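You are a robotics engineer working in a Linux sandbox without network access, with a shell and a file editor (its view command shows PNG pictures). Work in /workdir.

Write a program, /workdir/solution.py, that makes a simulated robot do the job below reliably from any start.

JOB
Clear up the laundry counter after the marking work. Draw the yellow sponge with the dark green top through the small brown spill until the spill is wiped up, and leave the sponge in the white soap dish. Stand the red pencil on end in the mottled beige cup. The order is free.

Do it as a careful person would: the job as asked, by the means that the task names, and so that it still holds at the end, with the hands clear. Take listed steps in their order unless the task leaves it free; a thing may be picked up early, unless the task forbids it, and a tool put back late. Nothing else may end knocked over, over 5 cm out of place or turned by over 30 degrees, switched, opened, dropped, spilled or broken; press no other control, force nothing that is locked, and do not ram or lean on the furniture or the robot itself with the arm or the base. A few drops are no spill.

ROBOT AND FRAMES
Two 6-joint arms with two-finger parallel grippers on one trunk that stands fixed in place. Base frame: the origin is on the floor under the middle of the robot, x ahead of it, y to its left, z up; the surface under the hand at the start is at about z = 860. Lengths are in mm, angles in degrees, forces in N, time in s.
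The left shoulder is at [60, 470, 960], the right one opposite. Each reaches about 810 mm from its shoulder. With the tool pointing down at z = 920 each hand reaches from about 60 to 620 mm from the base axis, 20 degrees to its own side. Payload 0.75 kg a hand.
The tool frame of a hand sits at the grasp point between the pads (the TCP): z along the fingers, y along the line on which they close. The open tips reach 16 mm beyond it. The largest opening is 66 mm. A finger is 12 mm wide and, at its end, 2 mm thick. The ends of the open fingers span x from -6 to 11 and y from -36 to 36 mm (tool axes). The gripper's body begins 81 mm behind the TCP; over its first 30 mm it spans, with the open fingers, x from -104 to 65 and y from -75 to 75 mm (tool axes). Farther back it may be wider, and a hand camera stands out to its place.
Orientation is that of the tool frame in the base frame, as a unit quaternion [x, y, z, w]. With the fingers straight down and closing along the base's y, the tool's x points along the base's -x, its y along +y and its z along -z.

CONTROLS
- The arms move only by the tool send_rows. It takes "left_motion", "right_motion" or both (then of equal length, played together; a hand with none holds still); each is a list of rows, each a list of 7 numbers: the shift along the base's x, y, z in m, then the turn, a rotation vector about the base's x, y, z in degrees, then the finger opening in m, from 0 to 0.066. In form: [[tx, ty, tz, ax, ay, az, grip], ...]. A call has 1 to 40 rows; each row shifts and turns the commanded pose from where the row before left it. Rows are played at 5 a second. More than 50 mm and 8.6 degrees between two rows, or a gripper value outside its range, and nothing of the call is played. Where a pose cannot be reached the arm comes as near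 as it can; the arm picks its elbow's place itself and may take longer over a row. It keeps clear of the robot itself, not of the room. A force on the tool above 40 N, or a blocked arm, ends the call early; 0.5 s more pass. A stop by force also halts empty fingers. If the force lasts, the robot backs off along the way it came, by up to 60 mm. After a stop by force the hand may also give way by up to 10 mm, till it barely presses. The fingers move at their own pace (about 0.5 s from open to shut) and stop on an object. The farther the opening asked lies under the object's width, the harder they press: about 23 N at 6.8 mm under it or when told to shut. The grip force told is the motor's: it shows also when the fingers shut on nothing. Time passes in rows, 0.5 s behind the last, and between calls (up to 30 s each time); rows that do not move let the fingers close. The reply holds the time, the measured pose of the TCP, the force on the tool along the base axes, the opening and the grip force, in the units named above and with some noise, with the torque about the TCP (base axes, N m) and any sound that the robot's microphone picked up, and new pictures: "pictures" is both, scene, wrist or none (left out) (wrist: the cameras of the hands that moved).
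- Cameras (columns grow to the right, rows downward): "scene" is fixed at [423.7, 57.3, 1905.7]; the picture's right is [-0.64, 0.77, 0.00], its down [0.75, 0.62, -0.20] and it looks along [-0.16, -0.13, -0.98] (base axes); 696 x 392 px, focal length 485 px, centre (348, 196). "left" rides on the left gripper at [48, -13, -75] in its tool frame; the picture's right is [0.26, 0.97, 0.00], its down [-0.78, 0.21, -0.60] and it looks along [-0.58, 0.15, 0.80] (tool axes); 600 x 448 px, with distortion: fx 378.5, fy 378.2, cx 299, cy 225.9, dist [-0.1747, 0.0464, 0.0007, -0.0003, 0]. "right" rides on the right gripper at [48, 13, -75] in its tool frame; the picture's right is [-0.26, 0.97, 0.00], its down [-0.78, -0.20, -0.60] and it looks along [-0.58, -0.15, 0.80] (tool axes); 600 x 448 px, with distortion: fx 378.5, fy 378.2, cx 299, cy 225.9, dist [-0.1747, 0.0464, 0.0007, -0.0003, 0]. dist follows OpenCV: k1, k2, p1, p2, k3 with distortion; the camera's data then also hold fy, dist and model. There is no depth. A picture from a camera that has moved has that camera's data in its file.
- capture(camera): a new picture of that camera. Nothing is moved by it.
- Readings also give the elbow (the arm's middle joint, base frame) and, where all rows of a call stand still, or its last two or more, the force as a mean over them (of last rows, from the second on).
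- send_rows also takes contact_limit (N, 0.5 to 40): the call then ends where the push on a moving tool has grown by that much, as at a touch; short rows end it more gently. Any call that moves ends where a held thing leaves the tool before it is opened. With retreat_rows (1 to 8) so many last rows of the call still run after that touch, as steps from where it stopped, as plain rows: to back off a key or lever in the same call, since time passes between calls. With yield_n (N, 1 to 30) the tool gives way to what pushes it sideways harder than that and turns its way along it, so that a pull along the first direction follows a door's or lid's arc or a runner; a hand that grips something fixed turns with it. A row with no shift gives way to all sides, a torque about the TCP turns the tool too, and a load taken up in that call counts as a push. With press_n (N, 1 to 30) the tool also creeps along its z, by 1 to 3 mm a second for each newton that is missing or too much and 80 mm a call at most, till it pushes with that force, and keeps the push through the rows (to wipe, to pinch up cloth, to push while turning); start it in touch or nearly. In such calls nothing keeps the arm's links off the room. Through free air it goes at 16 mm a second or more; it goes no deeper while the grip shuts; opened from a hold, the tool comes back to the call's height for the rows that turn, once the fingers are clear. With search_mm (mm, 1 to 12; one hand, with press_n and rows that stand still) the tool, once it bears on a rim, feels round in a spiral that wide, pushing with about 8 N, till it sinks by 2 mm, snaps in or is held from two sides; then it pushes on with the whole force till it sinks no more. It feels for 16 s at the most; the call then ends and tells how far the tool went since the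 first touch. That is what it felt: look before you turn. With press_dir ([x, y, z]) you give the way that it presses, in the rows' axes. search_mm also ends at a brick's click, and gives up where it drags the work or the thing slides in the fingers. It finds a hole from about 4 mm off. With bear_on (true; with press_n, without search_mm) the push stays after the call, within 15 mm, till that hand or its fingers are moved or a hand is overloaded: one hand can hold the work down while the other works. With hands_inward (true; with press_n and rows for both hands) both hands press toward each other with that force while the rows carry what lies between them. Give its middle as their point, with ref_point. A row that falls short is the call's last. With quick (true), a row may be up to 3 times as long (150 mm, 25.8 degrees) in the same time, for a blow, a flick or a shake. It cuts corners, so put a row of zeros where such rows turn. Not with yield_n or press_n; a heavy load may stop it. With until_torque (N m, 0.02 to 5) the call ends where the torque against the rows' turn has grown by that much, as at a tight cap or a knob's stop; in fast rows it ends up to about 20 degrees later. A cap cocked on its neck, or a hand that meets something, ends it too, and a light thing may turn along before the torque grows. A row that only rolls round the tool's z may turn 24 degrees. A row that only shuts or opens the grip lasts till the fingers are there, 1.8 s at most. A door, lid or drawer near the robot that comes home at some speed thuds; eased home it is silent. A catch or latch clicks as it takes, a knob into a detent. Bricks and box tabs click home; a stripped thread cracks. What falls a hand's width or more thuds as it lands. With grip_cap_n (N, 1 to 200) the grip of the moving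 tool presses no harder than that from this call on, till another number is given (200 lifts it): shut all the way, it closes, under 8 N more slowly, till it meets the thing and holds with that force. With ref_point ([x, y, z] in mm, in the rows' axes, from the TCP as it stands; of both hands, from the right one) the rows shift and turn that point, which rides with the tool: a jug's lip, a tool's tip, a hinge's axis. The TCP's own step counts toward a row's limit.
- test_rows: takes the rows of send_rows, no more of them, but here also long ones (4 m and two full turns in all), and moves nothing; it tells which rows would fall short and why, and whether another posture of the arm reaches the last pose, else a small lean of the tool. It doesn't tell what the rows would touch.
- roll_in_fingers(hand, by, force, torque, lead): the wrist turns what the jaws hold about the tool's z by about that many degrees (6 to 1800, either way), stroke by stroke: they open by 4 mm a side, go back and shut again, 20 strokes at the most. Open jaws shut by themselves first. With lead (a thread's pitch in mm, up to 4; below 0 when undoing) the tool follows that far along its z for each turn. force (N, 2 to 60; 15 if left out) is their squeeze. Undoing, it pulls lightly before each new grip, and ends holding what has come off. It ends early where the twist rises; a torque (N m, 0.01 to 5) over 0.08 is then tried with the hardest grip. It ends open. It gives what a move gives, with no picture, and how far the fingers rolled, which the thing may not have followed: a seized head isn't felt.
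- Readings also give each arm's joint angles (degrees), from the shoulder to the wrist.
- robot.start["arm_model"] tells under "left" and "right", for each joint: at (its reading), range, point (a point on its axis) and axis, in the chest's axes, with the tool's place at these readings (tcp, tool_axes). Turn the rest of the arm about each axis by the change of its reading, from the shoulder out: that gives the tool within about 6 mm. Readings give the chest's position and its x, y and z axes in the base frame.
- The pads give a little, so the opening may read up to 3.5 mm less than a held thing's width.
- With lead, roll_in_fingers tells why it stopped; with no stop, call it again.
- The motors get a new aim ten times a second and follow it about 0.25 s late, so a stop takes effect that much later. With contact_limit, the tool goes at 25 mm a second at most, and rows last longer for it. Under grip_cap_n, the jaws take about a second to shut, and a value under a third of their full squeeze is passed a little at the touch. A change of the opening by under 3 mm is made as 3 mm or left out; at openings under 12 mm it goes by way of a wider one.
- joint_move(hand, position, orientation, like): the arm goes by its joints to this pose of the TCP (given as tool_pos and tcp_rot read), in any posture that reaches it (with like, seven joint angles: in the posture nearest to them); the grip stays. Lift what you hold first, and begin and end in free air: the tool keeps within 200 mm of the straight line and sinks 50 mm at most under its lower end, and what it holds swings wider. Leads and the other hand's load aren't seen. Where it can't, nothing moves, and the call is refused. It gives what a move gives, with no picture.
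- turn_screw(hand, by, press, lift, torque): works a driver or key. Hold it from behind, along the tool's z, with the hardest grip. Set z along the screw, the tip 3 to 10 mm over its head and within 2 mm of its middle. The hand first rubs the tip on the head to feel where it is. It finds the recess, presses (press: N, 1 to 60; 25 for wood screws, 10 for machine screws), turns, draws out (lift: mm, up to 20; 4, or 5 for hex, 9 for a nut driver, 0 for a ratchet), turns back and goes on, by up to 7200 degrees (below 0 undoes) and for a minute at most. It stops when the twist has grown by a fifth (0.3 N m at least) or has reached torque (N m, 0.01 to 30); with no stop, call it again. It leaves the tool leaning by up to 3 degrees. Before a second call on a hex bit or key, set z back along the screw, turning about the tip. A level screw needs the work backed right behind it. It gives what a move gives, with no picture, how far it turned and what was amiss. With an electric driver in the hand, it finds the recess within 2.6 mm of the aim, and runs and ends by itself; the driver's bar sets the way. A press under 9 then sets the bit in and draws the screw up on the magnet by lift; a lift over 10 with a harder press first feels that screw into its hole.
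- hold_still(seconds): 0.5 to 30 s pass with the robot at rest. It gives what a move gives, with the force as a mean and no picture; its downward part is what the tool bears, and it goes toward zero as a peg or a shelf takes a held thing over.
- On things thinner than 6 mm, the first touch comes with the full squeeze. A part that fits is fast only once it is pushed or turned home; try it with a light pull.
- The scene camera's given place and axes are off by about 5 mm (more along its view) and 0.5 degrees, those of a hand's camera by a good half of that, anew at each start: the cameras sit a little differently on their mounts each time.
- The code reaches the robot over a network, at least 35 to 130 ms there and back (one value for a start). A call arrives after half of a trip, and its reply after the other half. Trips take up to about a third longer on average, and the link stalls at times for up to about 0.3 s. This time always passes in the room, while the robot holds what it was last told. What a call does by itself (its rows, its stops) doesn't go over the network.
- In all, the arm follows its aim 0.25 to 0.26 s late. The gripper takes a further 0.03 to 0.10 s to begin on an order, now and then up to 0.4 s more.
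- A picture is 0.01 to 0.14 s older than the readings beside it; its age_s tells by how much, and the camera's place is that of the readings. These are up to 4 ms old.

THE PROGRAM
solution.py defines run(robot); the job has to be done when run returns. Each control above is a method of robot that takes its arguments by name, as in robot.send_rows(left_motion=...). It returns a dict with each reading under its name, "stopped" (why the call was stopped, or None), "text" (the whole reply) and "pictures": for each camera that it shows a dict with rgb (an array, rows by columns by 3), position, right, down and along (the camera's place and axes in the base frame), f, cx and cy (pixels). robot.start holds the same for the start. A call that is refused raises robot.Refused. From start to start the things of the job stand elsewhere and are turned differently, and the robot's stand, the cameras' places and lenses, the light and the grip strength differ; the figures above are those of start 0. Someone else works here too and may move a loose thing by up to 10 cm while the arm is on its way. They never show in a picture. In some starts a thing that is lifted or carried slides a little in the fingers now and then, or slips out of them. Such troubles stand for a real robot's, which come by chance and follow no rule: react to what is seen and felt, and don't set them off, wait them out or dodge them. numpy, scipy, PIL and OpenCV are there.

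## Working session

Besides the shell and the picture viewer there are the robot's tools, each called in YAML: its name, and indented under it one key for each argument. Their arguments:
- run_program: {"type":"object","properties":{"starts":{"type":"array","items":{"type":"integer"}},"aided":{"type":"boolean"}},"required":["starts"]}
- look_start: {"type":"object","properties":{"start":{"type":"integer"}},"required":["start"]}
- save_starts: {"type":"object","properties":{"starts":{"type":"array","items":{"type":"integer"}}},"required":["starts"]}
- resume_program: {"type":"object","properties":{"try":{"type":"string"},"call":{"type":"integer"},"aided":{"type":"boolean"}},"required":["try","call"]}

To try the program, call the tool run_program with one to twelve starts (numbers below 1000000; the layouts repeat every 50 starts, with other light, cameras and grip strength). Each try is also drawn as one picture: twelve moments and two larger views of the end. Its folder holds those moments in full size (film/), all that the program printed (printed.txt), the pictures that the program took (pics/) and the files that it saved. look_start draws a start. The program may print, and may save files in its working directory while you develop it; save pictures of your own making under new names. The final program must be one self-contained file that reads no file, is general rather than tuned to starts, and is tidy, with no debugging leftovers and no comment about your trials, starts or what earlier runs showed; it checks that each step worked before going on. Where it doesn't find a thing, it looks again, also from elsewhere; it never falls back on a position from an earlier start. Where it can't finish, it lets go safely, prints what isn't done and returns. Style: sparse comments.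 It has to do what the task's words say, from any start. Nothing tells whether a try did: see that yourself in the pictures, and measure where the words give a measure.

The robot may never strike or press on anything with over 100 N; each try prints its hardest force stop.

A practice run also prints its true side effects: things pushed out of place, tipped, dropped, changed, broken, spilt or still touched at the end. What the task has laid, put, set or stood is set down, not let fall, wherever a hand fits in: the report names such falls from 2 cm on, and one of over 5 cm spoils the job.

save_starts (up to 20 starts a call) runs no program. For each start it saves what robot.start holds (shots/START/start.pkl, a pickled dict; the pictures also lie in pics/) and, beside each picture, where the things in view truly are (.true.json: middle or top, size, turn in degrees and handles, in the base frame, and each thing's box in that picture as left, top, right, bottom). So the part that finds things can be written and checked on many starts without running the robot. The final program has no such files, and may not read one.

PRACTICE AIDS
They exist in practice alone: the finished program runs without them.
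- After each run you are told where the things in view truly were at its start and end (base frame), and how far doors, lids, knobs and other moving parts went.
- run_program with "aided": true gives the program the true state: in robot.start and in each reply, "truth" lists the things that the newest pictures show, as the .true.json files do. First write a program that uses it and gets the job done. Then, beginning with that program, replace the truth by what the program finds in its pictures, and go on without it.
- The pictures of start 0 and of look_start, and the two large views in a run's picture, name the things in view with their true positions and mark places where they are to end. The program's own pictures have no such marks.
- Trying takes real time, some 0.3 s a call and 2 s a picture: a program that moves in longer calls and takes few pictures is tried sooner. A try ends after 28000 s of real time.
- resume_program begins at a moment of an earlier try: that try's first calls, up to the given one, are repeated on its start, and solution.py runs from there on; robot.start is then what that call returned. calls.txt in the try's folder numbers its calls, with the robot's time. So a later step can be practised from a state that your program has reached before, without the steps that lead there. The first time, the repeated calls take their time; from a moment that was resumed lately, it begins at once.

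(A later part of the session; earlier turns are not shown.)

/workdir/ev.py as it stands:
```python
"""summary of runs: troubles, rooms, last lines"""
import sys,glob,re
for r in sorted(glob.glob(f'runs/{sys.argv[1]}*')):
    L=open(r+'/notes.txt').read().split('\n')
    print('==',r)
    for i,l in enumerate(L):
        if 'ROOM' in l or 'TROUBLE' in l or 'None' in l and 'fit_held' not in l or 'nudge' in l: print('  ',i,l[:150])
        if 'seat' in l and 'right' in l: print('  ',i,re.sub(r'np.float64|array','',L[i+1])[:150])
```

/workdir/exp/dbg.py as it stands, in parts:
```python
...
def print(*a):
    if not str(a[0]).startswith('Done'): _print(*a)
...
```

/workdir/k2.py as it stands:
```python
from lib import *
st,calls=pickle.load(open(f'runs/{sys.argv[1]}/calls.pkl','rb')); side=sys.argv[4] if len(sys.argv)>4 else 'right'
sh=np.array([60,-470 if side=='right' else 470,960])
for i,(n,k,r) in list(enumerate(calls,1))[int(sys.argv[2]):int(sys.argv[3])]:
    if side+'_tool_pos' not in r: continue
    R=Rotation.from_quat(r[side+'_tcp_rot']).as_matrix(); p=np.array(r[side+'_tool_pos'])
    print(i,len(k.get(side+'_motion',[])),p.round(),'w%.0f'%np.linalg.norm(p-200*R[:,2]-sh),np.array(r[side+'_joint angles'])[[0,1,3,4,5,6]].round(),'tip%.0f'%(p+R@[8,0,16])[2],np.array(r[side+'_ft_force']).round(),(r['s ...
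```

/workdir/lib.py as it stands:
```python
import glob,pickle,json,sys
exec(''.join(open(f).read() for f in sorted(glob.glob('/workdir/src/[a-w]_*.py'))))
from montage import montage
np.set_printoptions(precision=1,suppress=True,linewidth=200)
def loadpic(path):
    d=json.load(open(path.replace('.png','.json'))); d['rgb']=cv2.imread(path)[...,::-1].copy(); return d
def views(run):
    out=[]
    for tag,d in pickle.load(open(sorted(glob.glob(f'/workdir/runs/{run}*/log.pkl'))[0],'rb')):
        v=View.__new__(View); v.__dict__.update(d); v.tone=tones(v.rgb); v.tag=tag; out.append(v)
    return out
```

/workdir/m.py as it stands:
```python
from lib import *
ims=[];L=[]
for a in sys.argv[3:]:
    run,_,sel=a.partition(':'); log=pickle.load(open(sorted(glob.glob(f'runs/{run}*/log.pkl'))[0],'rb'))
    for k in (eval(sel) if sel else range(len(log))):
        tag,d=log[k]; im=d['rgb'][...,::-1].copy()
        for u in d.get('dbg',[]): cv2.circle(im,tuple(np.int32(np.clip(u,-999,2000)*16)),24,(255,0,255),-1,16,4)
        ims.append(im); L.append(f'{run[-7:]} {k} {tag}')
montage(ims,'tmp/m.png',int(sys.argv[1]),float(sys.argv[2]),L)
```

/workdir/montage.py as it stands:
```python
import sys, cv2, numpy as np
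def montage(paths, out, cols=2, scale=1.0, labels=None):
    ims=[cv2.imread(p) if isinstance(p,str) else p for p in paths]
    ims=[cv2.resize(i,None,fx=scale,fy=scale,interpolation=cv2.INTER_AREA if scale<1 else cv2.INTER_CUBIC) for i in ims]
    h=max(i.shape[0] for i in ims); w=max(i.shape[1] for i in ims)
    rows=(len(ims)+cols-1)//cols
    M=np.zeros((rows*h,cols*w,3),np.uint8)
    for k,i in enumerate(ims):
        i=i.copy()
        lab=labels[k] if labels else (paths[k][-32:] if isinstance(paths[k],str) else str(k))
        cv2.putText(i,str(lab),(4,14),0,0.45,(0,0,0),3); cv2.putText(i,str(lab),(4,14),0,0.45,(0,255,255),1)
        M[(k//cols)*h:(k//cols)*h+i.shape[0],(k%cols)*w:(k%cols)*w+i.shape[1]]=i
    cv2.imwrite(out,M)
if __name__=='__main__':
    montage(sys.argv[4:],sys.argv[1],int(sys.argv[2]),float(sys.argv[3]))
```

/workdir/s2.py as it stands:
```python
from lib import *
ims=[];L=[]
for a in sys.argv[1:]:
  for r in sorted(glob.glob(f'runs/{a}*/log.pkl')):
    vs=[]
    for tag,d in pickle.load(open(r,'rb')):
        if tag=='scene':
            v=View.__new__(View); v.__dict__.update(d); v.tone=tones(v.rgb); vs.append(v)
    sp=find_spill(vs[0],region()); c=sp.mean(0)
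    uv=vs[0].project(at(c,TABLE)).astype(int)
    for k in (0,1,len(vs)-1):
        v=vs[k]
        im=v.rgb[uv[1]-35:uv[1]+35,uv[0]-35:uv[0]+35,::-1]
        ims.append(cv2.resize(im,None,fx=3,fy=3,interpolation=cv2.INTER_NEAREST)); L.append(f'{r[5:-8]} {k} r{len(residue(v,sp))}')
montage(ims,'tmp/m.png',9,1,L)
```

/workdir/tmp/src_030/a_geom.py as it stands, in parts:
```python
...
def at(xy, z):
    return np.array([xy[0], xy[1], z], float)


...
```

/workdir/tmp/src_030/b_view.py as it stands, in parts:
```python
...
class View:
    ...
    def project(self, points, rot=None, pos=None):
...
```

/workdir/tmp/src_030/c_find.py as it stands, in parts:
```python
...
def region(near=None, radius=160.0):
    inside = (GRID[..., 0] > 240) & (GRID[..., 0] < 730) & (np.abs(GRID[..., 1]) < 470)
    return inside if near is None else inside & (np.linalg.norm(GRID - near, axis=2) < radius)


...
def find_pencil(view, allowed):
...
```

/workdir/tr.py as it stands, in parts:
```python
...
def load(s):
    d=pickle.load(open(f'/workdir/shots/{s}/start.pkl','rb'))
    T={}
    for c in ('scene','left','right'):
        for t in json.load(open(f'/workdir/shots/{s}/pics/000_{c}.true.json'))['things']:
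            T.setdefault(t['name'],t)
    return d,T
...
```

run_program:
  starts: [22,23,26,27,28,30,31,32,33,34]

```text
start 22: the program ran to its end; ended at 206 s after 100 calls; force stops 0; side effects: none; picture: runs/035_start22/film.png
truly, at the start (base frame, mm): sponge middle [325.0, -98.0, 876.0]; soap dish middle [557.0, -127.0, 868.0], turned 105.0 degrees; eye pencil middle [376.0, 151.0, 864.0], turned -74.0 degrees; brush cup middle [378.0, 280.0, 905.0], turned 128.0 degrees; ultrasonic cleaner lid middle [608.0, 410.0, 984.0], turned to -0.0 degrees (shut 0.0, open 105.0); battery charger middle [650.0, 150.0, 875.0], turned -90.0 degrees; green wiping cloth middle [412.0, -372.0, 863.0], its own corners [[313.0, -268.0, 863.0], [307.0, -466.0, 863.0], [506.0, -472.0, 864.0], [512.0, -275.0, 865.0]], 100% lying open; ultrasonic cleaner middle [592.0, 410.0, 920.0], turned -90.0 degrees
truly, at the end (base frame, mm): sponge middle [554.0, -129.0, 880.0]; soap dish middle [557.0, -127.0, 868.0], turned 105.0 degrees; eye pencil middle [380.0, 260.0, 931.0], turned 6.0 degrees; brush cup middle [378.0, 280.0, 905.0], turned 128.0 degrees; green wiping cloth middle [412.0, -372.0, 863.0], its own corners [[313.0, -268.0, 863.0], [307.0, -466.0, 863.0], [506.0, -472.0, 864.0], [512.0, -275.0, 865.0]], 100% lying open; towel warmer door middle [577.0, -611.0, 1059.0], turned to 0.0 degrees (shut 0.0, open 110.0)
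truly, parts that move: ultrasonic cleaner lid turns from 0 (shut) to 105 (open) degrees: -0 at the start, -0 to -0 on the way, -0 at the end; ultrasonic cleaner start button slides from 0 (shut) to 4 (open) mm: -0 at the start, -0 to -0 on the way, -0 at the end; towel warmer door turns from 0 (shut) to 110 (open) degrees: 0 at the start, 0 to 0 on the way, 0 at the end; battery charger spring contact slides from 0 (shut) to 4 (open) mm: -0 at the start, -0 to -0 on the way, -0 at the end; cleaning cupboard right door turns from 0 (shut) to 100 (open) degrees: 0 at the start, 0 to 0 on the way, 0 at the end; hand vacuum power button slides from 0 (shut) to 2 (open) mm: -0 at the start, -0 to -0 on the way, -0 at the end
calls 100

start 23: the program ran to its end; ended at 253 s after 118 calls; force stops 0; side effects: none; picture: runs/035_start23/film.png
truly, at the start (base frame, mm): sponge middle [404.0, -159.0, 876.0]; soap dish middle [541.0, -176.0, 868.0], turned -92.0 degrees; eye pencil middle [329.0, 156.0, 864.0], turned 124.0 degrees; brush cup middle [385.0, 288.0, 905.0], turned 140.0 degrees; green wiping cloth middle [412.0, -372.0, 863.0], its own corners [[313.0, -268.0, 863.0], [307.0, -466.0, 863.0], [506.0, -472.0, 864.0], [512.0, -275.0, 865.0]], 100% lying open; ultrasonic cleaner start button middle [521.0, 370.0, 909.0], slid to -0.0 (shut 0.0, open 4.0)
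truly, at the end (base frame, mm): sponge middle [543.0, -176.0, 880.0]; soap dish middle [541.0, -176.0, 868.0], turned -92.0 degrees; eye pencil middle [449.0, 222.0, 930.0], turned 30.0 degrees; brush cup middle [439.0, 238.0, 905.0], turned 141.0 degrees; green wiping cloth middle [412.0, -372.0, 863.0], its own corners [[313.0, -268.0, 863.0], [307.0, -466.0, 863.0], [506.0, -472.0, 864.0], [512.0, -275.0, 865.0]], 100% lying open; ultrasonic cleaner start button middle [521.0, 370.0, 909.0], slid to -0.0 (shut 0.0, open 4.0); towel warmer door middle [577.0, -611.0, 1059.0], turned to 0.0 degrees (shut 0.0, open 110.0); ultrasonic cleaner middle [592.0, 410.0, 920.0], turned -90.0 degrees
truly, parts that move: ultrasonic cleaner start button slides from 0 (shut) to 4 (open) mm: -0 at the start, -0 to -0 on the way, -0 at the end; ultrasonic cleaner lid turns from 0 (shut) to 105 (open) degrees: -0 at the start, -0 to -0 on the way, -0 at the end; towel warmer door turns from 0 (shut) to 110 (open) degrees: 0 at the start, 0 to 0 on the way, 0 at the end; hand vacuum power button slides from 0 (shut) to 2 (open) mm: -0 at the start, -0 to -0 on the way, -0 at the end; battery charger spring contact slides from 0 (shut) to 4 (open) mm: -0 at the start, -0 to -0 on the way, -0 at the end; cleaning cupboard right door turns from 0 (shut) to 100 (open) degrees: 0 at the start, 0 to 0 on the way, 0 at the end; sensor soap dispenser switch turns from -11 (shut) to 11 (open) degrees: -11 at the start, -11 to -11 on the way, -11 at the end; laundry chest top drawer slides from 0 (shut) to 420 (open) mm: 0 at the start, 0 to 0 on the way, 0 at the end
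  * nudge
Trouble: the cup is not where it was.
calls 118

start 26: the program ran to its end; ended at 201 s after 105 calls; force stops 0; side effects: none; picture: runs/035_start26/film.png
truly, at the start (base frame, mm): sponge middle [530.0, -45.0, 876.0]; soap dish middle [385.0, -175.0, 868.0], turned 40.0 degrees; eye pencil middle [317.0, 123.0, 864.0], turned -11.0 degrees; brush cup middle [489.0, 262.0, 905.0], turned 144.0 degrees; ultrasonic cleaner start button middle [521.0, 370.0, 909.0], slid to -0.0 (shut 0.0, open 4.0); ultrasonic cleaner lid middle [608.0, 410.0, 984.0], turned to -0.0 degrees (shut 0.0, open 105.0); green wiping cloth middle [412.0, -372.0, 863.0], its own corners [[313.0, -268.0, 863.0], [307.0, -466.0, 863.0], [506.0, -472.0, 864.0], [512.0, -275.0, 865.0]], 100% lying open; ultrasonic cleaner middle [592.0, 410.0, 920.0], turned -90.0 degrees; battery charger middle [650.0, 150.0, 875.0], turned -90.0 degrees
truly, at the end (base frame, mm): sponge middle [384.0, -177.0, 880.0]; soap dish middle [385.0, -175.0, 868.0], turned 40.0 degrees; eye pencil middle [509.0, 263.0, 931.0], turned 93.0 degrees; brush cup middle [489.0, 262.0, 905.0], turned 144.0 degrees; green wiping cloth middle [412.0, -372.0, 863.0], its own corners [[313.0, -268.0, 863.0], [307.0, -466.0, 863.0], [506.0, -472.0, 864.0], [512.0, -275.0, 865.0]], 100% lying open; mixing cup middle [420.0, 650.0, 903.0], turned -90.0 degrees; ultrasonic cleaner start button middle [521.0, 370.0, 909.0], slid to -0.0 (shut 0.0, open 4.0); towel warmer door middle [577.0, -611.0, 1059.0], turned to 0.0 degrees (shut 0.0, open 110.0); ultrasonic cleaner lid middle [608.0, 410.0, 984.0], turned to -0.0 degrees (shut 0.0, open 105.0); ultrasonic cleaner middle [592.0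, 410.0, 920.0], turned -90.0 degrees
truly, parts that move: ultrasonic cleaner start button slides from 0 (shut) to 4 (open) mm: -0 at the start, -0 to -0 on the way, -0 at the end; ultrasonic cleaner lid turns from 0 (shut) to 105 (open) degrees: -0 at the start, -0 to -0 on the way, -0 at the end; towel warmer door turns from 0 (shut) to 110 (open) degrees: 0 at the start, 0 to 0 on the way, 0 at the end; battery charger spring contact slides from 0 (shut) to 4 (open) mm: -0 at the start, -0 to -0 on the way, -0 at the end; hand vacuum power button slides from 0 (shut) to 2 (open) mm: -0 at the start, -0 to -0 on the way, -0 at the end; cleaning cupboard right door turns from 0 (shut) to 100 (open) degrees: 0 at the start, 0 to 0 on the way, 0 at the end; cleaning cupboard left door turns from 0 (shut) to 100 (open) degrees: 0 at the start, 0 to 0 on the way, 0 at the end
calls 105

start 27: the program ran to its end; ended at 206 s after 105 calls; force stops 0; side effects: none; picture: runs/035_start27/film.png
truly, at the start (base frame, mm): sponge middle [365.0, -173.0, 876.0]; soap dish middle [525.0, -134.0, 868.0], turned 7.0 degrees; eye pencil middle [328.0, 94.0, 864.0], turned 109.0 degrees; brush cup middle [361.0, 279.0, 905.0], turned 146.0 degrees; ultrasonic cleaner start button middle [521.0, 320.0, 909.0], slid to -0.0 (shut 0.0, open 4.0); green wiping cloth middle [412.0, -422.0, 863.0], its own corners [[313.0, -318.0, 863.0], [307.0, -516.0, 863.0], [506.0, -522.0, 864.0], [512.0, -325.0, 865.0]], 100% lying open; ultrasonic cleaner lid middle [608.0, 360.0, 984.0], turned to -0.0 degrees (shut 0.0, open 105.0)
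truly, at the end (base frame, mm): sponge middle [526.0, -133.0, 880.0]; soap dish middle [525.0, -134.0, 868.0], turned 7.0 degrees; eye pencil middle [362.0, 259.0, 931.0], turned 9.0 degrees; brush cup middle [361.0, 279.0, 905.0], turned 146.0 degrees; mixing cup middle [420.0, 600.0, 903.0], turned -90.0 degrees; green wiping cloth middle [412.0, -422.0, 863.0], its own corners [[313.0, -318.0, 863.0], [307.0, -516.0, 863.0], [506.0, -522.0, 864.0], [512.0, -325.0, 865.0]], 100% lying open; ultrasonic cleaner start button middle [521.0, 320.0, 909.0], slid to -0.0 (shut 0.0, open 4.0); towel warmer door middle [577.0, -661.0, 1059.0], turned to 0.0 degrees (shut 0.0, open 110.0); ultrasonic cleaner lid middle [608.0, 360.0, 984.0], turned to -0.0 degrees (shut 0.0, open 105.0); ultrasonic cleaner middle [592.0, 360.0, 920.0], turned -90.0 degrees
truly, parts that move: ultrasonic cleaner start button slides from 0 (shut) to 4 (open) mm: -0 at the start, -0 to -0 on the way, -0 at the end; ultrasonic cleaner lid turns from 0 (shut) to 105 (open) degrees: -0 at the start, -0 to -0 on the way, -0 at the end; towel warmer door turns from 0 (shut) to 110 (open) degrees: 0 at the start, 0 to 0 on the way, 0 at the end; hand vacuum power button slides from 0 (shut) to 2 (open) mm: -0 at the start, -0 to -0 on the way, -0 at the end; battery charger spring contact slides from 0 (shut) to 4 (open) mm: -0 at the start, -0 to -0 on the way, -0 at the end
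calls 105

start 28: the program ran to its end; ended at 222 s after 114 calls; force stops 0; side effects: none; picture: runs/035_start28/film.png
truly, at the start (base frame, mm): sponge middle [486.0, -155.0, 876.0]; soap dish middle [643.0, -279.0, 868.0], turned 77.0 degrees; eye pencil middle [501.0, 163.0, 864.0], turned 28.0 degrees; brush cup middle [433.0, 276.0, 905.0], turned -94.0 degrees; ultrasonic cleaner start button middle [571.0, 270.0, 909.0], slid to -0.0 (shut 0.0, open 4.0)
truly, at the end (base frame, mm): sponge middle [624.0, -217.0, 880.0]; soap dish middle [625.0, -216.0, 868.0], turned 79.0 degrees; eye pencil middle [433.0, 257.0, 930.0], turned 12.0 degrees; brush cup middle [433.0, 276.0, 905.0], turned -94.0 degrees; green wiping cloth middle [462.0, -472.0, 863.0], its own corners [[363.0, -368.0, 863.0], [357.0, -566.0, 863.0], [556.0, -572.0, 864.0], [562.0, -375.0, 865.0]], 100% lying open
truly, parts that move: ultrasonic cleaner start button slides from 0 (shut) to 4 (open) mm: -0 at the start, -0 to -0 on the way, -0 at the end; ultrasonic cleaner lid turns from 0 (shut) to 105 (open) degrees: -0 at the start, -0 to -0 on the way, -0 at the end; hand vacuum power button slides from 0 (shut) to 2 (open) mm: -0 at the start, -0 to -0 on the way, -0 at the end; cleaning cupboard right door turns from 0 (shut) to 100 (open) degrees: 0 at the start, 0 to 0 on the way, 0 at the end; battery charger spring contact slides from 0 (shut) to 4 (open) mm: -0 at the start, -0 to -0 on the way, -0 at the end; towel warmer door turns from 0 (shut) to 110 (open) degrees: 0 at the start, 0 to 0 on the way, 0 at the end; sensor soap dispenser switch turns from -11 (shut) to 11 (open) degrees: -11 at the start, -11 to -11 on the way, -11 at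 the end
Trouble: the dish is not where it was.
calls 114

start 30: the program ran to its end; ended at 247 s after 130 calls; force stops 0; side effects: none; picture: runs/035_start30/film.png
truly, at the start (base frame, mm): sponge middle [363.0, -90.0, 876.0]; soap dish middle [469.0, -124.0, 868.0], turned -87.0 degrees; eye pencil middle [355.0, 58.0, 864.0], turned 28.0 degrees; brush cup middle [341.0, 249.0, 905.0], turned 2.0 degrees; green wiping cloth middle [412.0, -372.0, 863.0], its own corners [[313.0, -268.0, 863.0], [307.0, -466.0, 863.0], [506.0, -472.0, 864.0], [512.0, -275.0, 865.0]], 100% lying open; ultrasonic cleaner start button middle [521.0, 370.0, 909.0], slid to -0.0 (shut 0.0, open 4.0)
truly, at the end (base frame, mm): sponge middle [472.0, -121.0, 880.0]; soap dish middle [469.0, -124.0, 868.0], turned -87.0 degrees; eye pencil middle [343.0, 239.0, 925.0], turned 2.0 degrees; brush cup middle [341.0, 249.0, 905.0], turned 2.0 degrees; mixing cup middle [420.0, 650.0, 903.0], turned -90.0 degrees; green wiping cloth middle [412.0, -372.0, 863.0], its own corners [[313.0, -268.0, 863.0], [307.0, -466.0, 863.0], [506.0, -472.0, 864.0], [512.0, -275.0, 865.0]], 100% lying open; ultrasonic cleaner start button middle [521.0, 370.0, 909.0], slid to -0.0 (shut 0.0, open 4.0); towel warmer door middle [577.0, -611.0, 1059.0], turned to 0.0 degrees (shut 0.0, open 110.0); ultrasonic cleaner lid middle [608.0, 410.0, 984.0], turned to -0.0 degrees (shut 0.0, open 105.0); ultrasonic cleaner middle [592.0, 410.0, 920.0], turned -90.0 degrees
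truly, parts that move: ultrasonic cleaner start button slides from 0 (shut) to 4 (open) mm: -0 at the start, -0 to -0 on the way, -0 at the end; ultrasonic cleaner lid turns from 0 (shut) to 105 (open) degrees: -0 at the start, -0 to -0 on the way, -0 at the end; towel warmer door turns from 0 (shut) to 110 (open) degrees: 0 at the start, 0 to 0 on the way, 0 at the end; battery charger spring contact slides from 0 (shut) to 4 (open) mm: -0 at the start, -0 to -0 on the way, -0 at the end; cleaning cupboard right door turns from 0 (shut) to 100 (open) degrees: 0 at the start, 0 to 0 on the way, 0 at the end
  * nudge
  * nudge
  * nudge
calls 130

start 31: the program ran to its end; ended at 254 s after 129 calls; force stops 0; side effects: none; picture: runs/035_start31/film.png
truly, at the start (base frame, mm): sponge middle [423.0, -159.0, 876.0]; soap dish middle [530.0, -310.0, 868.0], turned -90.0 degrees; eye pencil middle [298.0, 82.0, 864.0], turned 166.0 degrees; brush cup middle [428.0, 163.0, 905.0], turned 40.0 degrees; ultrasonic cleaner start button middle [521.0, 270.0, 909.0], slid to -0.0 (shut 0.0, open 4.0); green wiping cloth middle [412.0, -472.0, 863.0], its own corners [[313.0, -368.0, 863.0], [307.0, -566.0, 863.0], [506.0, -572.0, 864.0], [512.0, -375.0, 865.0]], 100% lying open; ultrasonic cleaner lid middle [608.0, 310.0, 984.0], turned to -0.0 degrees (shut 0.0, open 105.0)
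truly, at the end (base frame, mm): sponge middle [530.0, -309.0, 880.0]; soap dish middle [530.0, -310.0, 868.0], turned -90.0 degrees; eye pencil middle [433.0, 155.0, 925.0], turned 39.0 degrees; brush cup middle [428.0, 163.0, 905.0], turned 40.0 degrees; mixing cup middle [420.0, 550.0, 903.0], turned -90.0 degrees; green wiping cloth middle [412.0, -472.0, 863.0], its own corners [[313.0, -368.0, 863.0], [307.0, -566.0, 863.0], [506.0, -572.0, 864.0], [512.0, -375.0, 865.0]], 100% lying open; ultrasonic cleaner start button middle [521.0, 270.0, 909.0], slid to -0.0 (shut 0.0, open 4.0); towel warmer door middle [577.0, -711.0, 1059.0], turned to 0.0 degrees (shut 0.0, open 110.0); ultrasonic cleaner lid middle [608.0, 310.0, 984.0], turned to -0.0 degrees (shut 0.0, open 105.0)
truly, parts that move: ultrasonic cleaner start button slides from 0 (shut) to 4 (open) mm: -0 at the start, -0 to -0 on the way, -0 at the end; ultrasonic cleaner lid turns from 0 (shut) to 105 (open) degrees: -0 at the start, -0 to -0 on the way, -0 at the end; towel warmer door turns from 0 (shut) to 110 (open) degrees: 0 at the start, 0 to 0 on the way, 0 at the end; hand vacuum power button slides from 0 (shut) to 2 (open) mm: -0 at the start, -0 to -0 on the way, -0 at the end; battery charger spring contact slides from 0 (shut) to 4 (open) mm: -0 at the start, -0 to -0 on the way, -0 at the end
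Trouble: the fingers missed the pencil.
Trouble: there is no place to look from.
Trouble: there is no place to look from.
Trouble: there is no place to look from.
Trouble: there is no place to look from.
Not done: standing the pencil in the cup.
calls 129

start 32: the program ran to its end; ended at 202 s after 100 calls; force stops 0; side effects: none; picture: runs/035_start32/film.png
truly, at the start (base frame, mm): sponge middle [398.0, -135.0, 876.0]; soap dish middle [553.0, -90.0, 868.0], turned 179.0 degrees; eye pencil middle [393.0, 96.0, 864.0], turned 148.0 degrees; brush cup middle [474.0, 281.0, 905.0], turned 78.0 degrees; green wiping cloth middle [462.0, -372.0, 863.0], its own corners [[363.0, -268.0, 863.0], [357.0, -466.0, 863.0], [556.0, -472.0, 864.0], [562.0, -275.0, 865.0]], 100% lying open
truly, at the end (base frame, mm): sponge middle [553.0, -92.0, 880.0]; soap dish middle [553.0, -90.0, 868.0], turned 179.0 degrees; eye pencil middle [479.0, 276.0, 923.0], turned -131.0 degrees; brush cup middle [474.0, 281.0, 905.0], turned 78.0 degrees; green wiping cloth middle [462.0, -372.0, 863.0], its own corners [[363.0, -268.0, 863.0], [357.0, -466.0, 863.0], [556.0, -472.0, 864.0], [562.0, -275.0, 865.0]], 100% lying open; ultrasonic cleaner start button middle [571.0, 370.0, 909.0], slid to -0.0 (shut 0.0, open 4.0); towel warmer door middle [627.0, -611.0, 1059.0], turned to 0.0 degrees (shut 0.0, open 110.0)
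truly, parts that move: ultrasonic cleaner start button slides from 0 (shut) to 4 (open) mm: -0 at the start, -0 to -0 on the way, -0 at the end; ultrasonic cleaner lid turns from 0 (shut) to 105 (open) degrees: -0 at the start, -0 to -0 on the way, -0 at the end; towel warmer door turns from 0 (shut) to 110 (open) degrees: 0 at the start, 0 to 0 on the way, 0 at the end; hand vacuum power button slides from 0 (shut) to 2 (open) mm: -0 at the start, -0 to -0 on the way, -0 at the end; cleaning cupboard right door turns from 0 (shut) to 100 (open) degrees: 0 at the start, 0 to 0 on the way, 0 at the end; battery charger spring contact slides from 0 (shut) to 4 (open) mm: -0 at the start, -0 to -0 on the way, -0 at the end
calls 100

start 33: the program ran to its end; ended at 195 s after 104 calls; force stops 0; side effects: none; picture: runs/035_start33/film.png
truly, at the start (base frame, mm): sponge middle [381.0, -217.0, 876.0]; soap dish middle [602.0, -194.0, 868.0], turned -156.0 degrees; eye pencil middle [367.0, 97.0, 864.0], turned -13.0 degrees; brush cup middle [495.0, 81.0, 905.0], turned -117.0 degrees; ultrasonic cleaner start button middle [521.0, 270.0, 909.0], slid to -0.0 (shut 0.0, open 4.0); ultrasonic cleaner lid middle [608.0, 310.0, 984.0], turned to -0.0 degrees (shut 0.0, open 105.0)
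truly, at the end (base frame, mm): sponge middle [603.0, -193.0, 880.0]; soap dish middle [602.0, -194.0, 868.0], turned -156.0 degrees; eye pencil middle [494.0, 81.0, 933.0], turned 24.0 degrees; brush cup middle [495.0, 81.0, 905.0], turned -117.0 degrees; mixing cup middle [420.0, 550.0, 903.0], turned -90.0 degrees; green wiping cloth middle [412.0, -472.0, 863.0], its own corners [[313.0, -368.0, 863.0], [307.0, -566.0, 863.0], [506.0, -572.0, 864.0], [512.0, -375.0, 865.0]], 100% lying open; ultrasonic cleaner start button middle [521.0, 270.0, 909.0], slid to -0.0 (shut 0.0, open 4.0); towel warmer door middle [577.0, -711.0, 1059.0], turned to 0.0 degrees (shut 0.0, open 110.0); ultrasonic cleaner lid middle [608.0, 310.0, 984.0], turned to -0.0 degrees (shut 0.0, open 105.0)
truly, parts that move: ultrasonic cleaner start button slides from 0 (shut) to 4 (open) mm: -0 at the start, -0 to -0 on the way, -0 at the end; ultrasonic cleaner lid turns from 0 (shut) to 105 (open) degrees: -0 at the start, -0 to -0 on the way, -0 at the end; towel warmer door turns from 0 (shut) to 110 (open) degrees: 0 at the start, 0 to 0 on the way, 0 at the end; hand vacuum power button slides from 0 (shut) to 2 (open) mm: -0 at the start, -0 to -0 on the way, -0 at the end; battery charger spring contact slides from 0 (shut) to 4 (open) mm: -0 at the start, -0 to -0 on the way, -0 at the end
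calls 104

start 34: the program ran to its end; ended at 203 s after 105 calls; force stops 1, the hardest at 45 N; side effects: none; picture: runs/035_start34/film.png
truly, at the start (base frame, mm): sponge middle [361.0, -14.0, 876.0]; soap dish middle [551.0, -65.0, 868.0], turned 51.0 degrees; eye pencil middle [335.0, 214.0, 864.0], turned 1.0 degrees; brush cup middle [424.0, 299.0, 905.0], turned -164.0 degrees; towel warmer door middle [577.0, -611.0, 1059.0], turned to 0.0 degrees (shut 0.0, open 110.0); green wiping cloth middle [412.0, -372.0, 863.0], its own corners [[313.0, -268.0, 863.0], [307.0, -466.0, 863.0], [506.0, -472.0, 864.0], [512.0, -275.0, 865.0]], 100% lying open; ultrasonic cleaner start button middle [521.0, 370.0, 909.0], slid to -0.0 (shut 0.0, open 4.0); ultrasonic cleaner lid middle [608.0, 410.0, 984.0], turned to -0.0 degrees (shut 0.0, open 105.0); ultrasonic cleaner middle [592.0, 410.0, 920.0], turned -90.0 degrees; battery charger middle [650.0, 150.0, 875.0], turned -90.0 degrees
truly, at the end (base frame, mm): sponge middle [552.0, -66.0, 880.0]; soap dish middle [551.0, -65.0, 868.0], turned 51.0 degrees; eye pencil middle [428.0, 280.0, 931.0], turned 16.0 degrees; brush cup middle [424.0, 299.0, 905.0], turned -164.0 degrees; green wiping cloth middle [412.0, -372.0, 863.0], its own corners [[313.0, -268.0, 863.0], [307.0, -466.0, 863.0], [506.0, -472.0, 864.0], [512.0, -275.0, 865.0]], 100% lying open; mixing cup middle [420.0, 650.0, 903.0], turned -90.0 degrees; ultrasonic cleaner start button middle [521.0, 370.0, 909.0], slid to -0.0 (shut 0.0, open 4.0); towel warmer door middle [577.0, -611.0, 1059.0], turned to 0.0 degrees (shut 0.0, open 110.0); ultrasonic cleaner lid middle [608.0, 410.0, 984.0], turned to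 -0.0 degrees (shut 0.0, open 105.0); ultrasonic cleaner middle [592.0, 410.0, 920.0], turned -90.0 degrees
truly, parts that move: towel warmer door turns from 0 (shut) to 110 (open) degrees: 0 at the start, 0 to 0 on the way, 0 at the end; ultrasonic cleaner start button slides from 0 (shut) to 4 (open) mm: -0 at the start, -0 to -0 on the way, -0 at the end; ultrasonic cleaner lid turns from 0 (shut) to 105 (open) degrees: -0 at the start, -0 to -0 on the way, -0 at the end; cleaning cupboard right door turns from 0 (shut) to 100 (open) degrees: 0 at the start, 0 to 0 on the way, 0 at the end; battery charger spring contact slides from 0 (shut) to 4 (open) mm: -0 at the start, -0 to -0 on the way, -0 at the end
   !! 88 [] stopped in row 1 (left hand): the force on the tool passed its limit at 45 N (the readings are from after the 
calls 105
```

```bash
cd /workdir; python s2.py 035; python ev.py 035; cat runs/035_start31/notes.txt | sed -n '/Standing done/,$p' | cut -c1-220
```

```text
== runs/035_start22
   52      fit_sponge {'yaw': (108.76), 'score': (1.0), 'centre': ([ 548.8, -127. ,  894. ]), 'tilt': ([-0.3,  0.5, -0. ])}
== runs/035_start23
   55      fit_sponge {'yaw': (84.47), 'score': (0.95), 'centre': ([ 550.1, -170.7,  901.5]), 'tilt': ([ -1.4, -13.8,   0. ])}
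   57 >> Stowing nudge call 73
   58      fit_sponge {'yaw': (88.17), 'score': (1.0), 'centre': ([ 544.3, -171.8,  895.2]), 'tilt': ([-0.3,  0. , -0. ])}
   74 TROUBLE the cup is not where it was
== runs/035_start26
   54      fit_sponge {'yaw': (41.05), 'score': (1.0), 'centre': ([ 389. , -174.9,  893.3]), 'tilt': ([ 0.7, -0.4,  0. ])}
== runs/035_start27
   55      fit_sponge {'yaw': (7.14), 'score': (1.0), 'centre': ([ 530.2, -132.3,  894.8]), 'tilt': ([ 0.1, -0.2,  0. ])}
== runs/035_start28
   36      close_dish None
   37 TROUBLE the dish is not where it was
   63      fit_sponge {'yaw': (78.58), 'score': (1.0), 'centre': ([ 621.8, -210.5,  896.1]), 'tilt': ([-0.6,  0.1, -0. ])}
== runs/035_start30
   56      fit_sponge {'yaw': (87.2), 'score': (0.95), 'centre': ([ 481.6, -116.8,  903.5]), 'tilt': ([  7. , -14.9,  -1. ])}
   58 >> Stowing nudge call 76
   59      fit_sponge {'yaw': (95.67), 'score': (0.96), 'centre': ([ 467.3, -122.7,  901.9]), 'tilt': ([ -1. , -11.2,   0.2])}
   61 >> Stowing nudge call 84
   62      fit_sponge {'yaw': (95.59), 'score': (0.96), 'centre': ([ 467.3, -122.6,  901.4]), 'tilt': ([ -0.8, -11.3,   0.2])}
   64 >> Stowing nudge call 91
   65      fit_sponge {'yaw': (92.86), 'score': (0.99), 'centre': ([ 471.4, -119.8,  893.9]), 'tilt': ([-0.7,  0.3, -0. ])}
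== runs/035_start31
   52      fit_sponge {'yaw': (91.04), 'score': (1.0), 'centre': ([ 528.4, -305.3,  894. ]), 'tilt': ([-0.1,  0.1, -0. ])}
   65 TROUBLE the fingers missed the pencil
   87 TROUBLE there is no place to look from
   94 TROUBLE there is no place to look from
   101 TROUBLE there is no place to look from
   108 TROUBLE there is no place to look from
== runs/035_start32
   54      fit_sponge {'yaw': (-0.33), 'score': (1.0), 'centre': ([563.2, -88.9, 893. ]), 'tilt': ([ 0.1, -0.5,  0. ])}
== runs/035_start33
   33    ROOM glance/vantage/travel right walls -11 clutter 37
   54      fit_sponge {'yaw': (24.35), 'score': (0.98), 'centre': ([ 608.4, -192.5,  891.5]), 'tilt': ([1., 0., 0.])}
   56    ROOM survey/park/travel right walls -12 clutter 46
   74    ROOM g/run/go left walls 48 clutter -2
   76    ROOM survey/park/travel left walls 51 clutter 4
== runs/035_start34
   26    ROOM survey/park/travel right walls 2 clutter 165
   34    ROOM glance/vantage/travel right walls -8 clutter 147
   37    ROOM run/sight/travel right walls -4 clutter 113
   47    ROOM g/run/travel right walls -2 clutter 106
   51    ROOM land/settle/go right walls -2 clutter 112
   52    ROOM land/settle/go right walls -2 clutter 112
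   53    ROOM land/settle/go right walls -2 clutter 112
   54    ROOM land/settle/go right walls -2 clutter 112
   55    ROOM land/settle/go right walls -2 clutter 112
   57    ROOM g/land/go right walls -2 clutter 112
   58    ROOM land/settle/go right walls -2 clutter 112
   59    ROOM land/settle/go right walls -2 clutter 112
   63    ROOM run/g/let_go right walls -4 clutter 111
   66    ROOM g/seat/travel right walls -6 clutter 137
   66 25 call 78 run/g/seat right [ 492.6 -121.3  968.3] [48. 12.] 65.7 0.1
   67      fit_sponge {'yaw': (50.94), 'score': (0.99), 'centre': ([554.5, -65.9, 894.8]), 'tilt': ([ 0.4, -0.2,  0. ])}
   69    ROOM survey/park/travel right walls -14 clutter 142
>> Standing done call 75
   done -> False
>> Standing run call 75
>> Standing take call 75
28 call 77 take/sight/vantage left [305.9 140.9 965.9] [-103.   -0.] 66.0 0.0
29 call 79 g/take/sight left [286.9  42.9 912. ] [-104.   -0.] 66.0 0.0
     fit_pencil {'xy': array([299.8,  88.5]), 'yaw': np.float64(-103.76), 'score': np.float64(1.0)}
TROUBLE the fingers missed the pencil
>> Standing recover call 82
30 call 87 scene
>> Standing done call 87
   done -> False
>> Standing run call 87
>> Standing take call 87
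31 call 89 take/sight/vantage left [280.8  44.  963. ] [77.  1.] 66.0 0.0
32 call 91 g/take/sight left [308.  131.4 920.1] [77. -1.] 66.0 0.0
     fit_pencil {'xy': array([298. ,  85.1]), 'yaw': np.float64(76.54), 'score': np.float64(1.0)}
>> Standing line_up call 95
33 call 99 g/line_up/watch right [ 256.5   75.7 1046.2] [40. 30.] 66.0 0.1
     fit_cup {'yaw': np.float64(0.01), 'score': np.float64(0.75), 'centre': array([412.6, 183. , 955.1]), 'tilt': array([ 2.5,  0.2, -0. ])}
34 call 101 g/line_up/watch right [ 330.6    6.1 1064.8] [70. 30.] 66.0 0.1
     fit_cup {'yaw': np.float64(0.01), 'score': np.float64(0.79), 'centre': array([419.2, 174.2, 962. ]), 'tilt': array([ 3.1,  0.5, -0. ])}
35 call 106 g/g/run right [ 330.3    5.3 1066.3] [70. 30.] 66.0 0.2
36 call 109 g/g/run right [ 330.4    5.  1067. ] [70. 31.] 66.0 0.0
37 call 113 scene
>> Standing done call 113
   done -> False
>> Standing run call 113
>> Standing take call 113
TROUBLE there is no place to look from
>> Standing recover call 113
38 call 116 scene
>> Standing done call 116
   done -> False
>> Standing run call 116
>> Standing take call 116
TROUBLE there is no place to look from
>> Standing recover call 116
39 call 119 scene
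>> Standing done call 119
   done -> False
>> Standing run call 119
>> Standing take call 119
TROUBLE there is no place to look from
>> Standing recover call 119
40 call 122 scene
>> Standing done call 122
   done -> False
>> Standing run call 122
>> Standing take call 122
TROUBLE there is no place to look from
>> Standing recover call 122
41 call 125 scene
>> Standing done call 125
   done -> False
>> Standing recover call 125
42 call 128 scene
43 call 129 scene
>> Stowing done call 129
   done -> True
```

View /workdir/tmp/m.png

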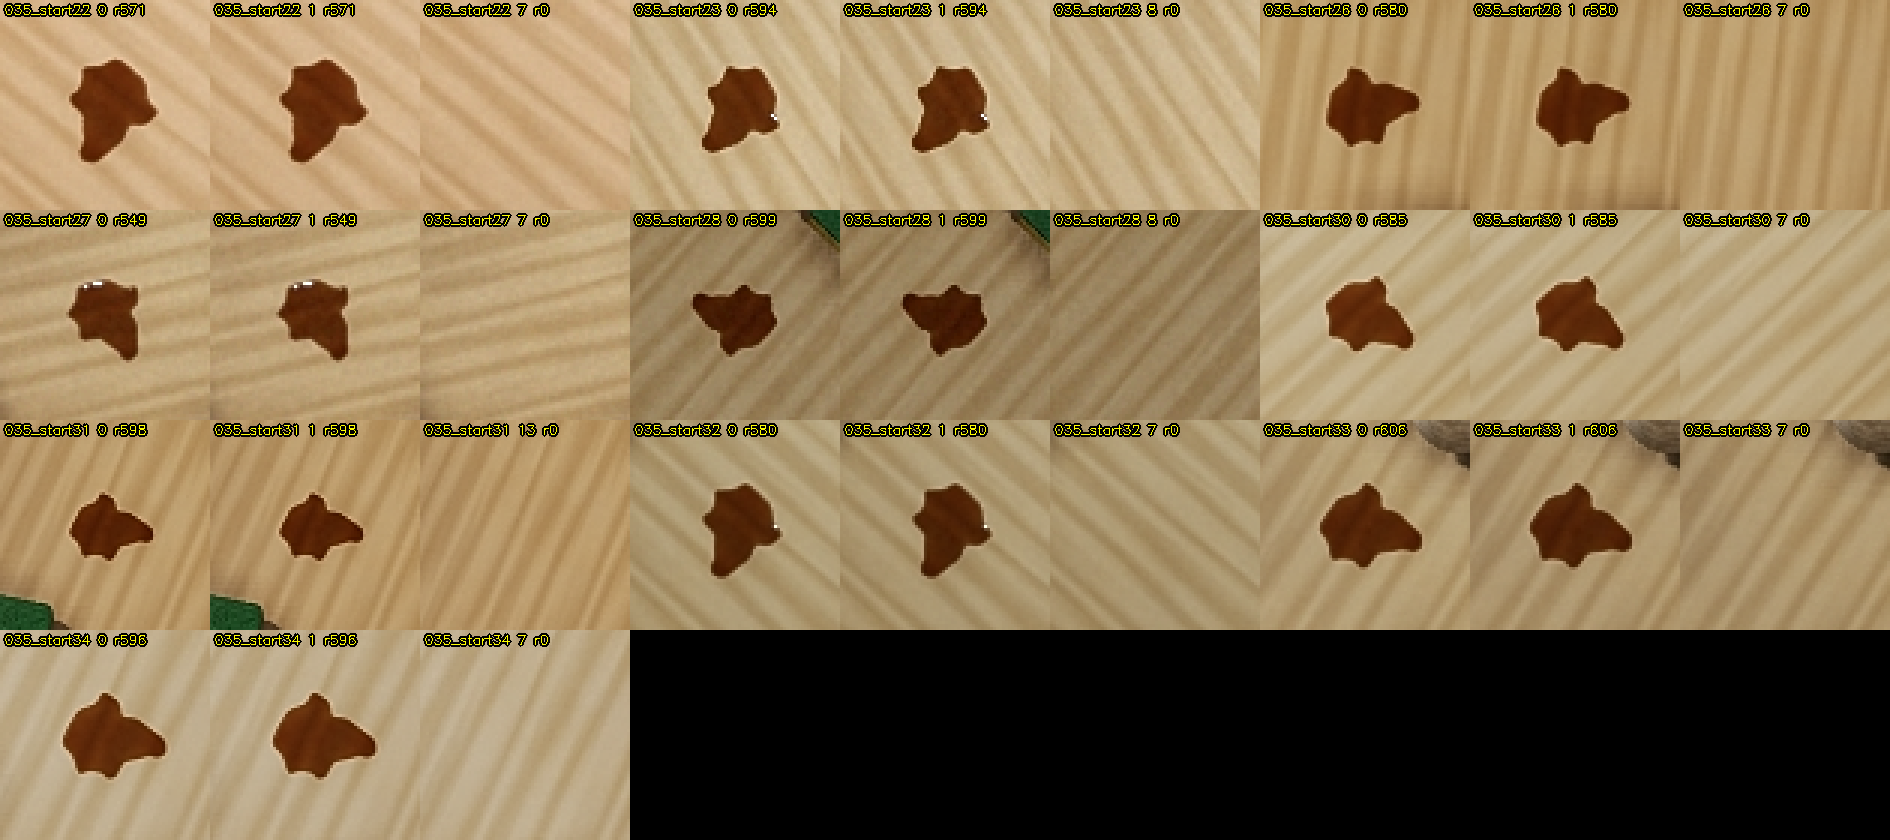

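```bash
cd /workdir && python - <<'EOF'
from lib import *
V=views('035_start31')
for k in (30,37,38):
    p=find_pencil(V[k],region()); print(k,p and (p.xy,p.yaw,p.score), p and V[k].project(at(p.xy,865)))
EOF
python k2.py 035_start31 76 86 left; python m.py 3 0.9 "035_start31:[28,29,30,35,36,37]"; python - <<'EOF'
import pickle
st,calls=pickle.load(open('/workdir/runs/035_start31/calls.pkl','rb'))
for i in range(79,86): print(i,calls[i-1][2].get('left_gripper_width'),calls[i-1][2].get('left_gripper_force'))
EOF
```

```text
30 (array([295.5,  89.7]), 76.70902801148635, 0.9322852492332458) [346.7 152.2]
37 (array([645. ,  13.9]), 179.65802987634825, 0.3954795300960541) [461.5 223.6]
38 (array([645.1,  14. ]), 179.8533250176568, 0.3968754708766937) [461.5 223.6]
77 1 [306. 141. 966.] w462 [ 53.  13.  92.   0.  77. -50.] tip950 [-8. 11. -1.] 
78 4 [287.  44. 912.] w507 [ 62.  28.  78.  -0.  74. -42.] tip896 [-6. 14. -1.] 
79 1 [287.  43. 912.] w507 [ 62.  29.  78.  -0.  74. -42.] tip896 [-7. 14. -1.] 
80 1 [290.  47. 896.] w500 [ 61.  29.  80.   0.  71. -42.] tip880 [-0. -2.  6.] 
81 5 [290.  48. 875.] w493 [ 61.  30.  82.  -0.  67. -42.] tip859 [ 2. -4. 18.] 
82 3 [291.  48. 875.] w492 [ 61.  30.  82.  -0.  67. -42.] tip859 [-0.  2. 15.] 
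83 4 [290.  48. 875.] w492 [ 62.  30.  83.  -0.  67. -42.] tip859 [-0.  0.  1.] 
84 5 [287.  52. 904.] w500 [ 62.  28.  80.  -0.  73. -42.] tip888 [ 0. -0. -8.] 
85 2 [287.  52. 904.] w501 [ 62.  28.  80.   0.  73. -42.] tip889 [ 2. -3.  2.] 
86 24 [ 232.  462. 1156.] w428 [  5. -33. 101.  -3. 109.   4.] tip1140 [ 8. -2.  7.] 
79 66.0 0.0
80 30.0 0.2
81 29.0 0.1
82 21.4 22.0
83 30.0 0.1
84 30.0 0.0
85 66.0 0.0
```

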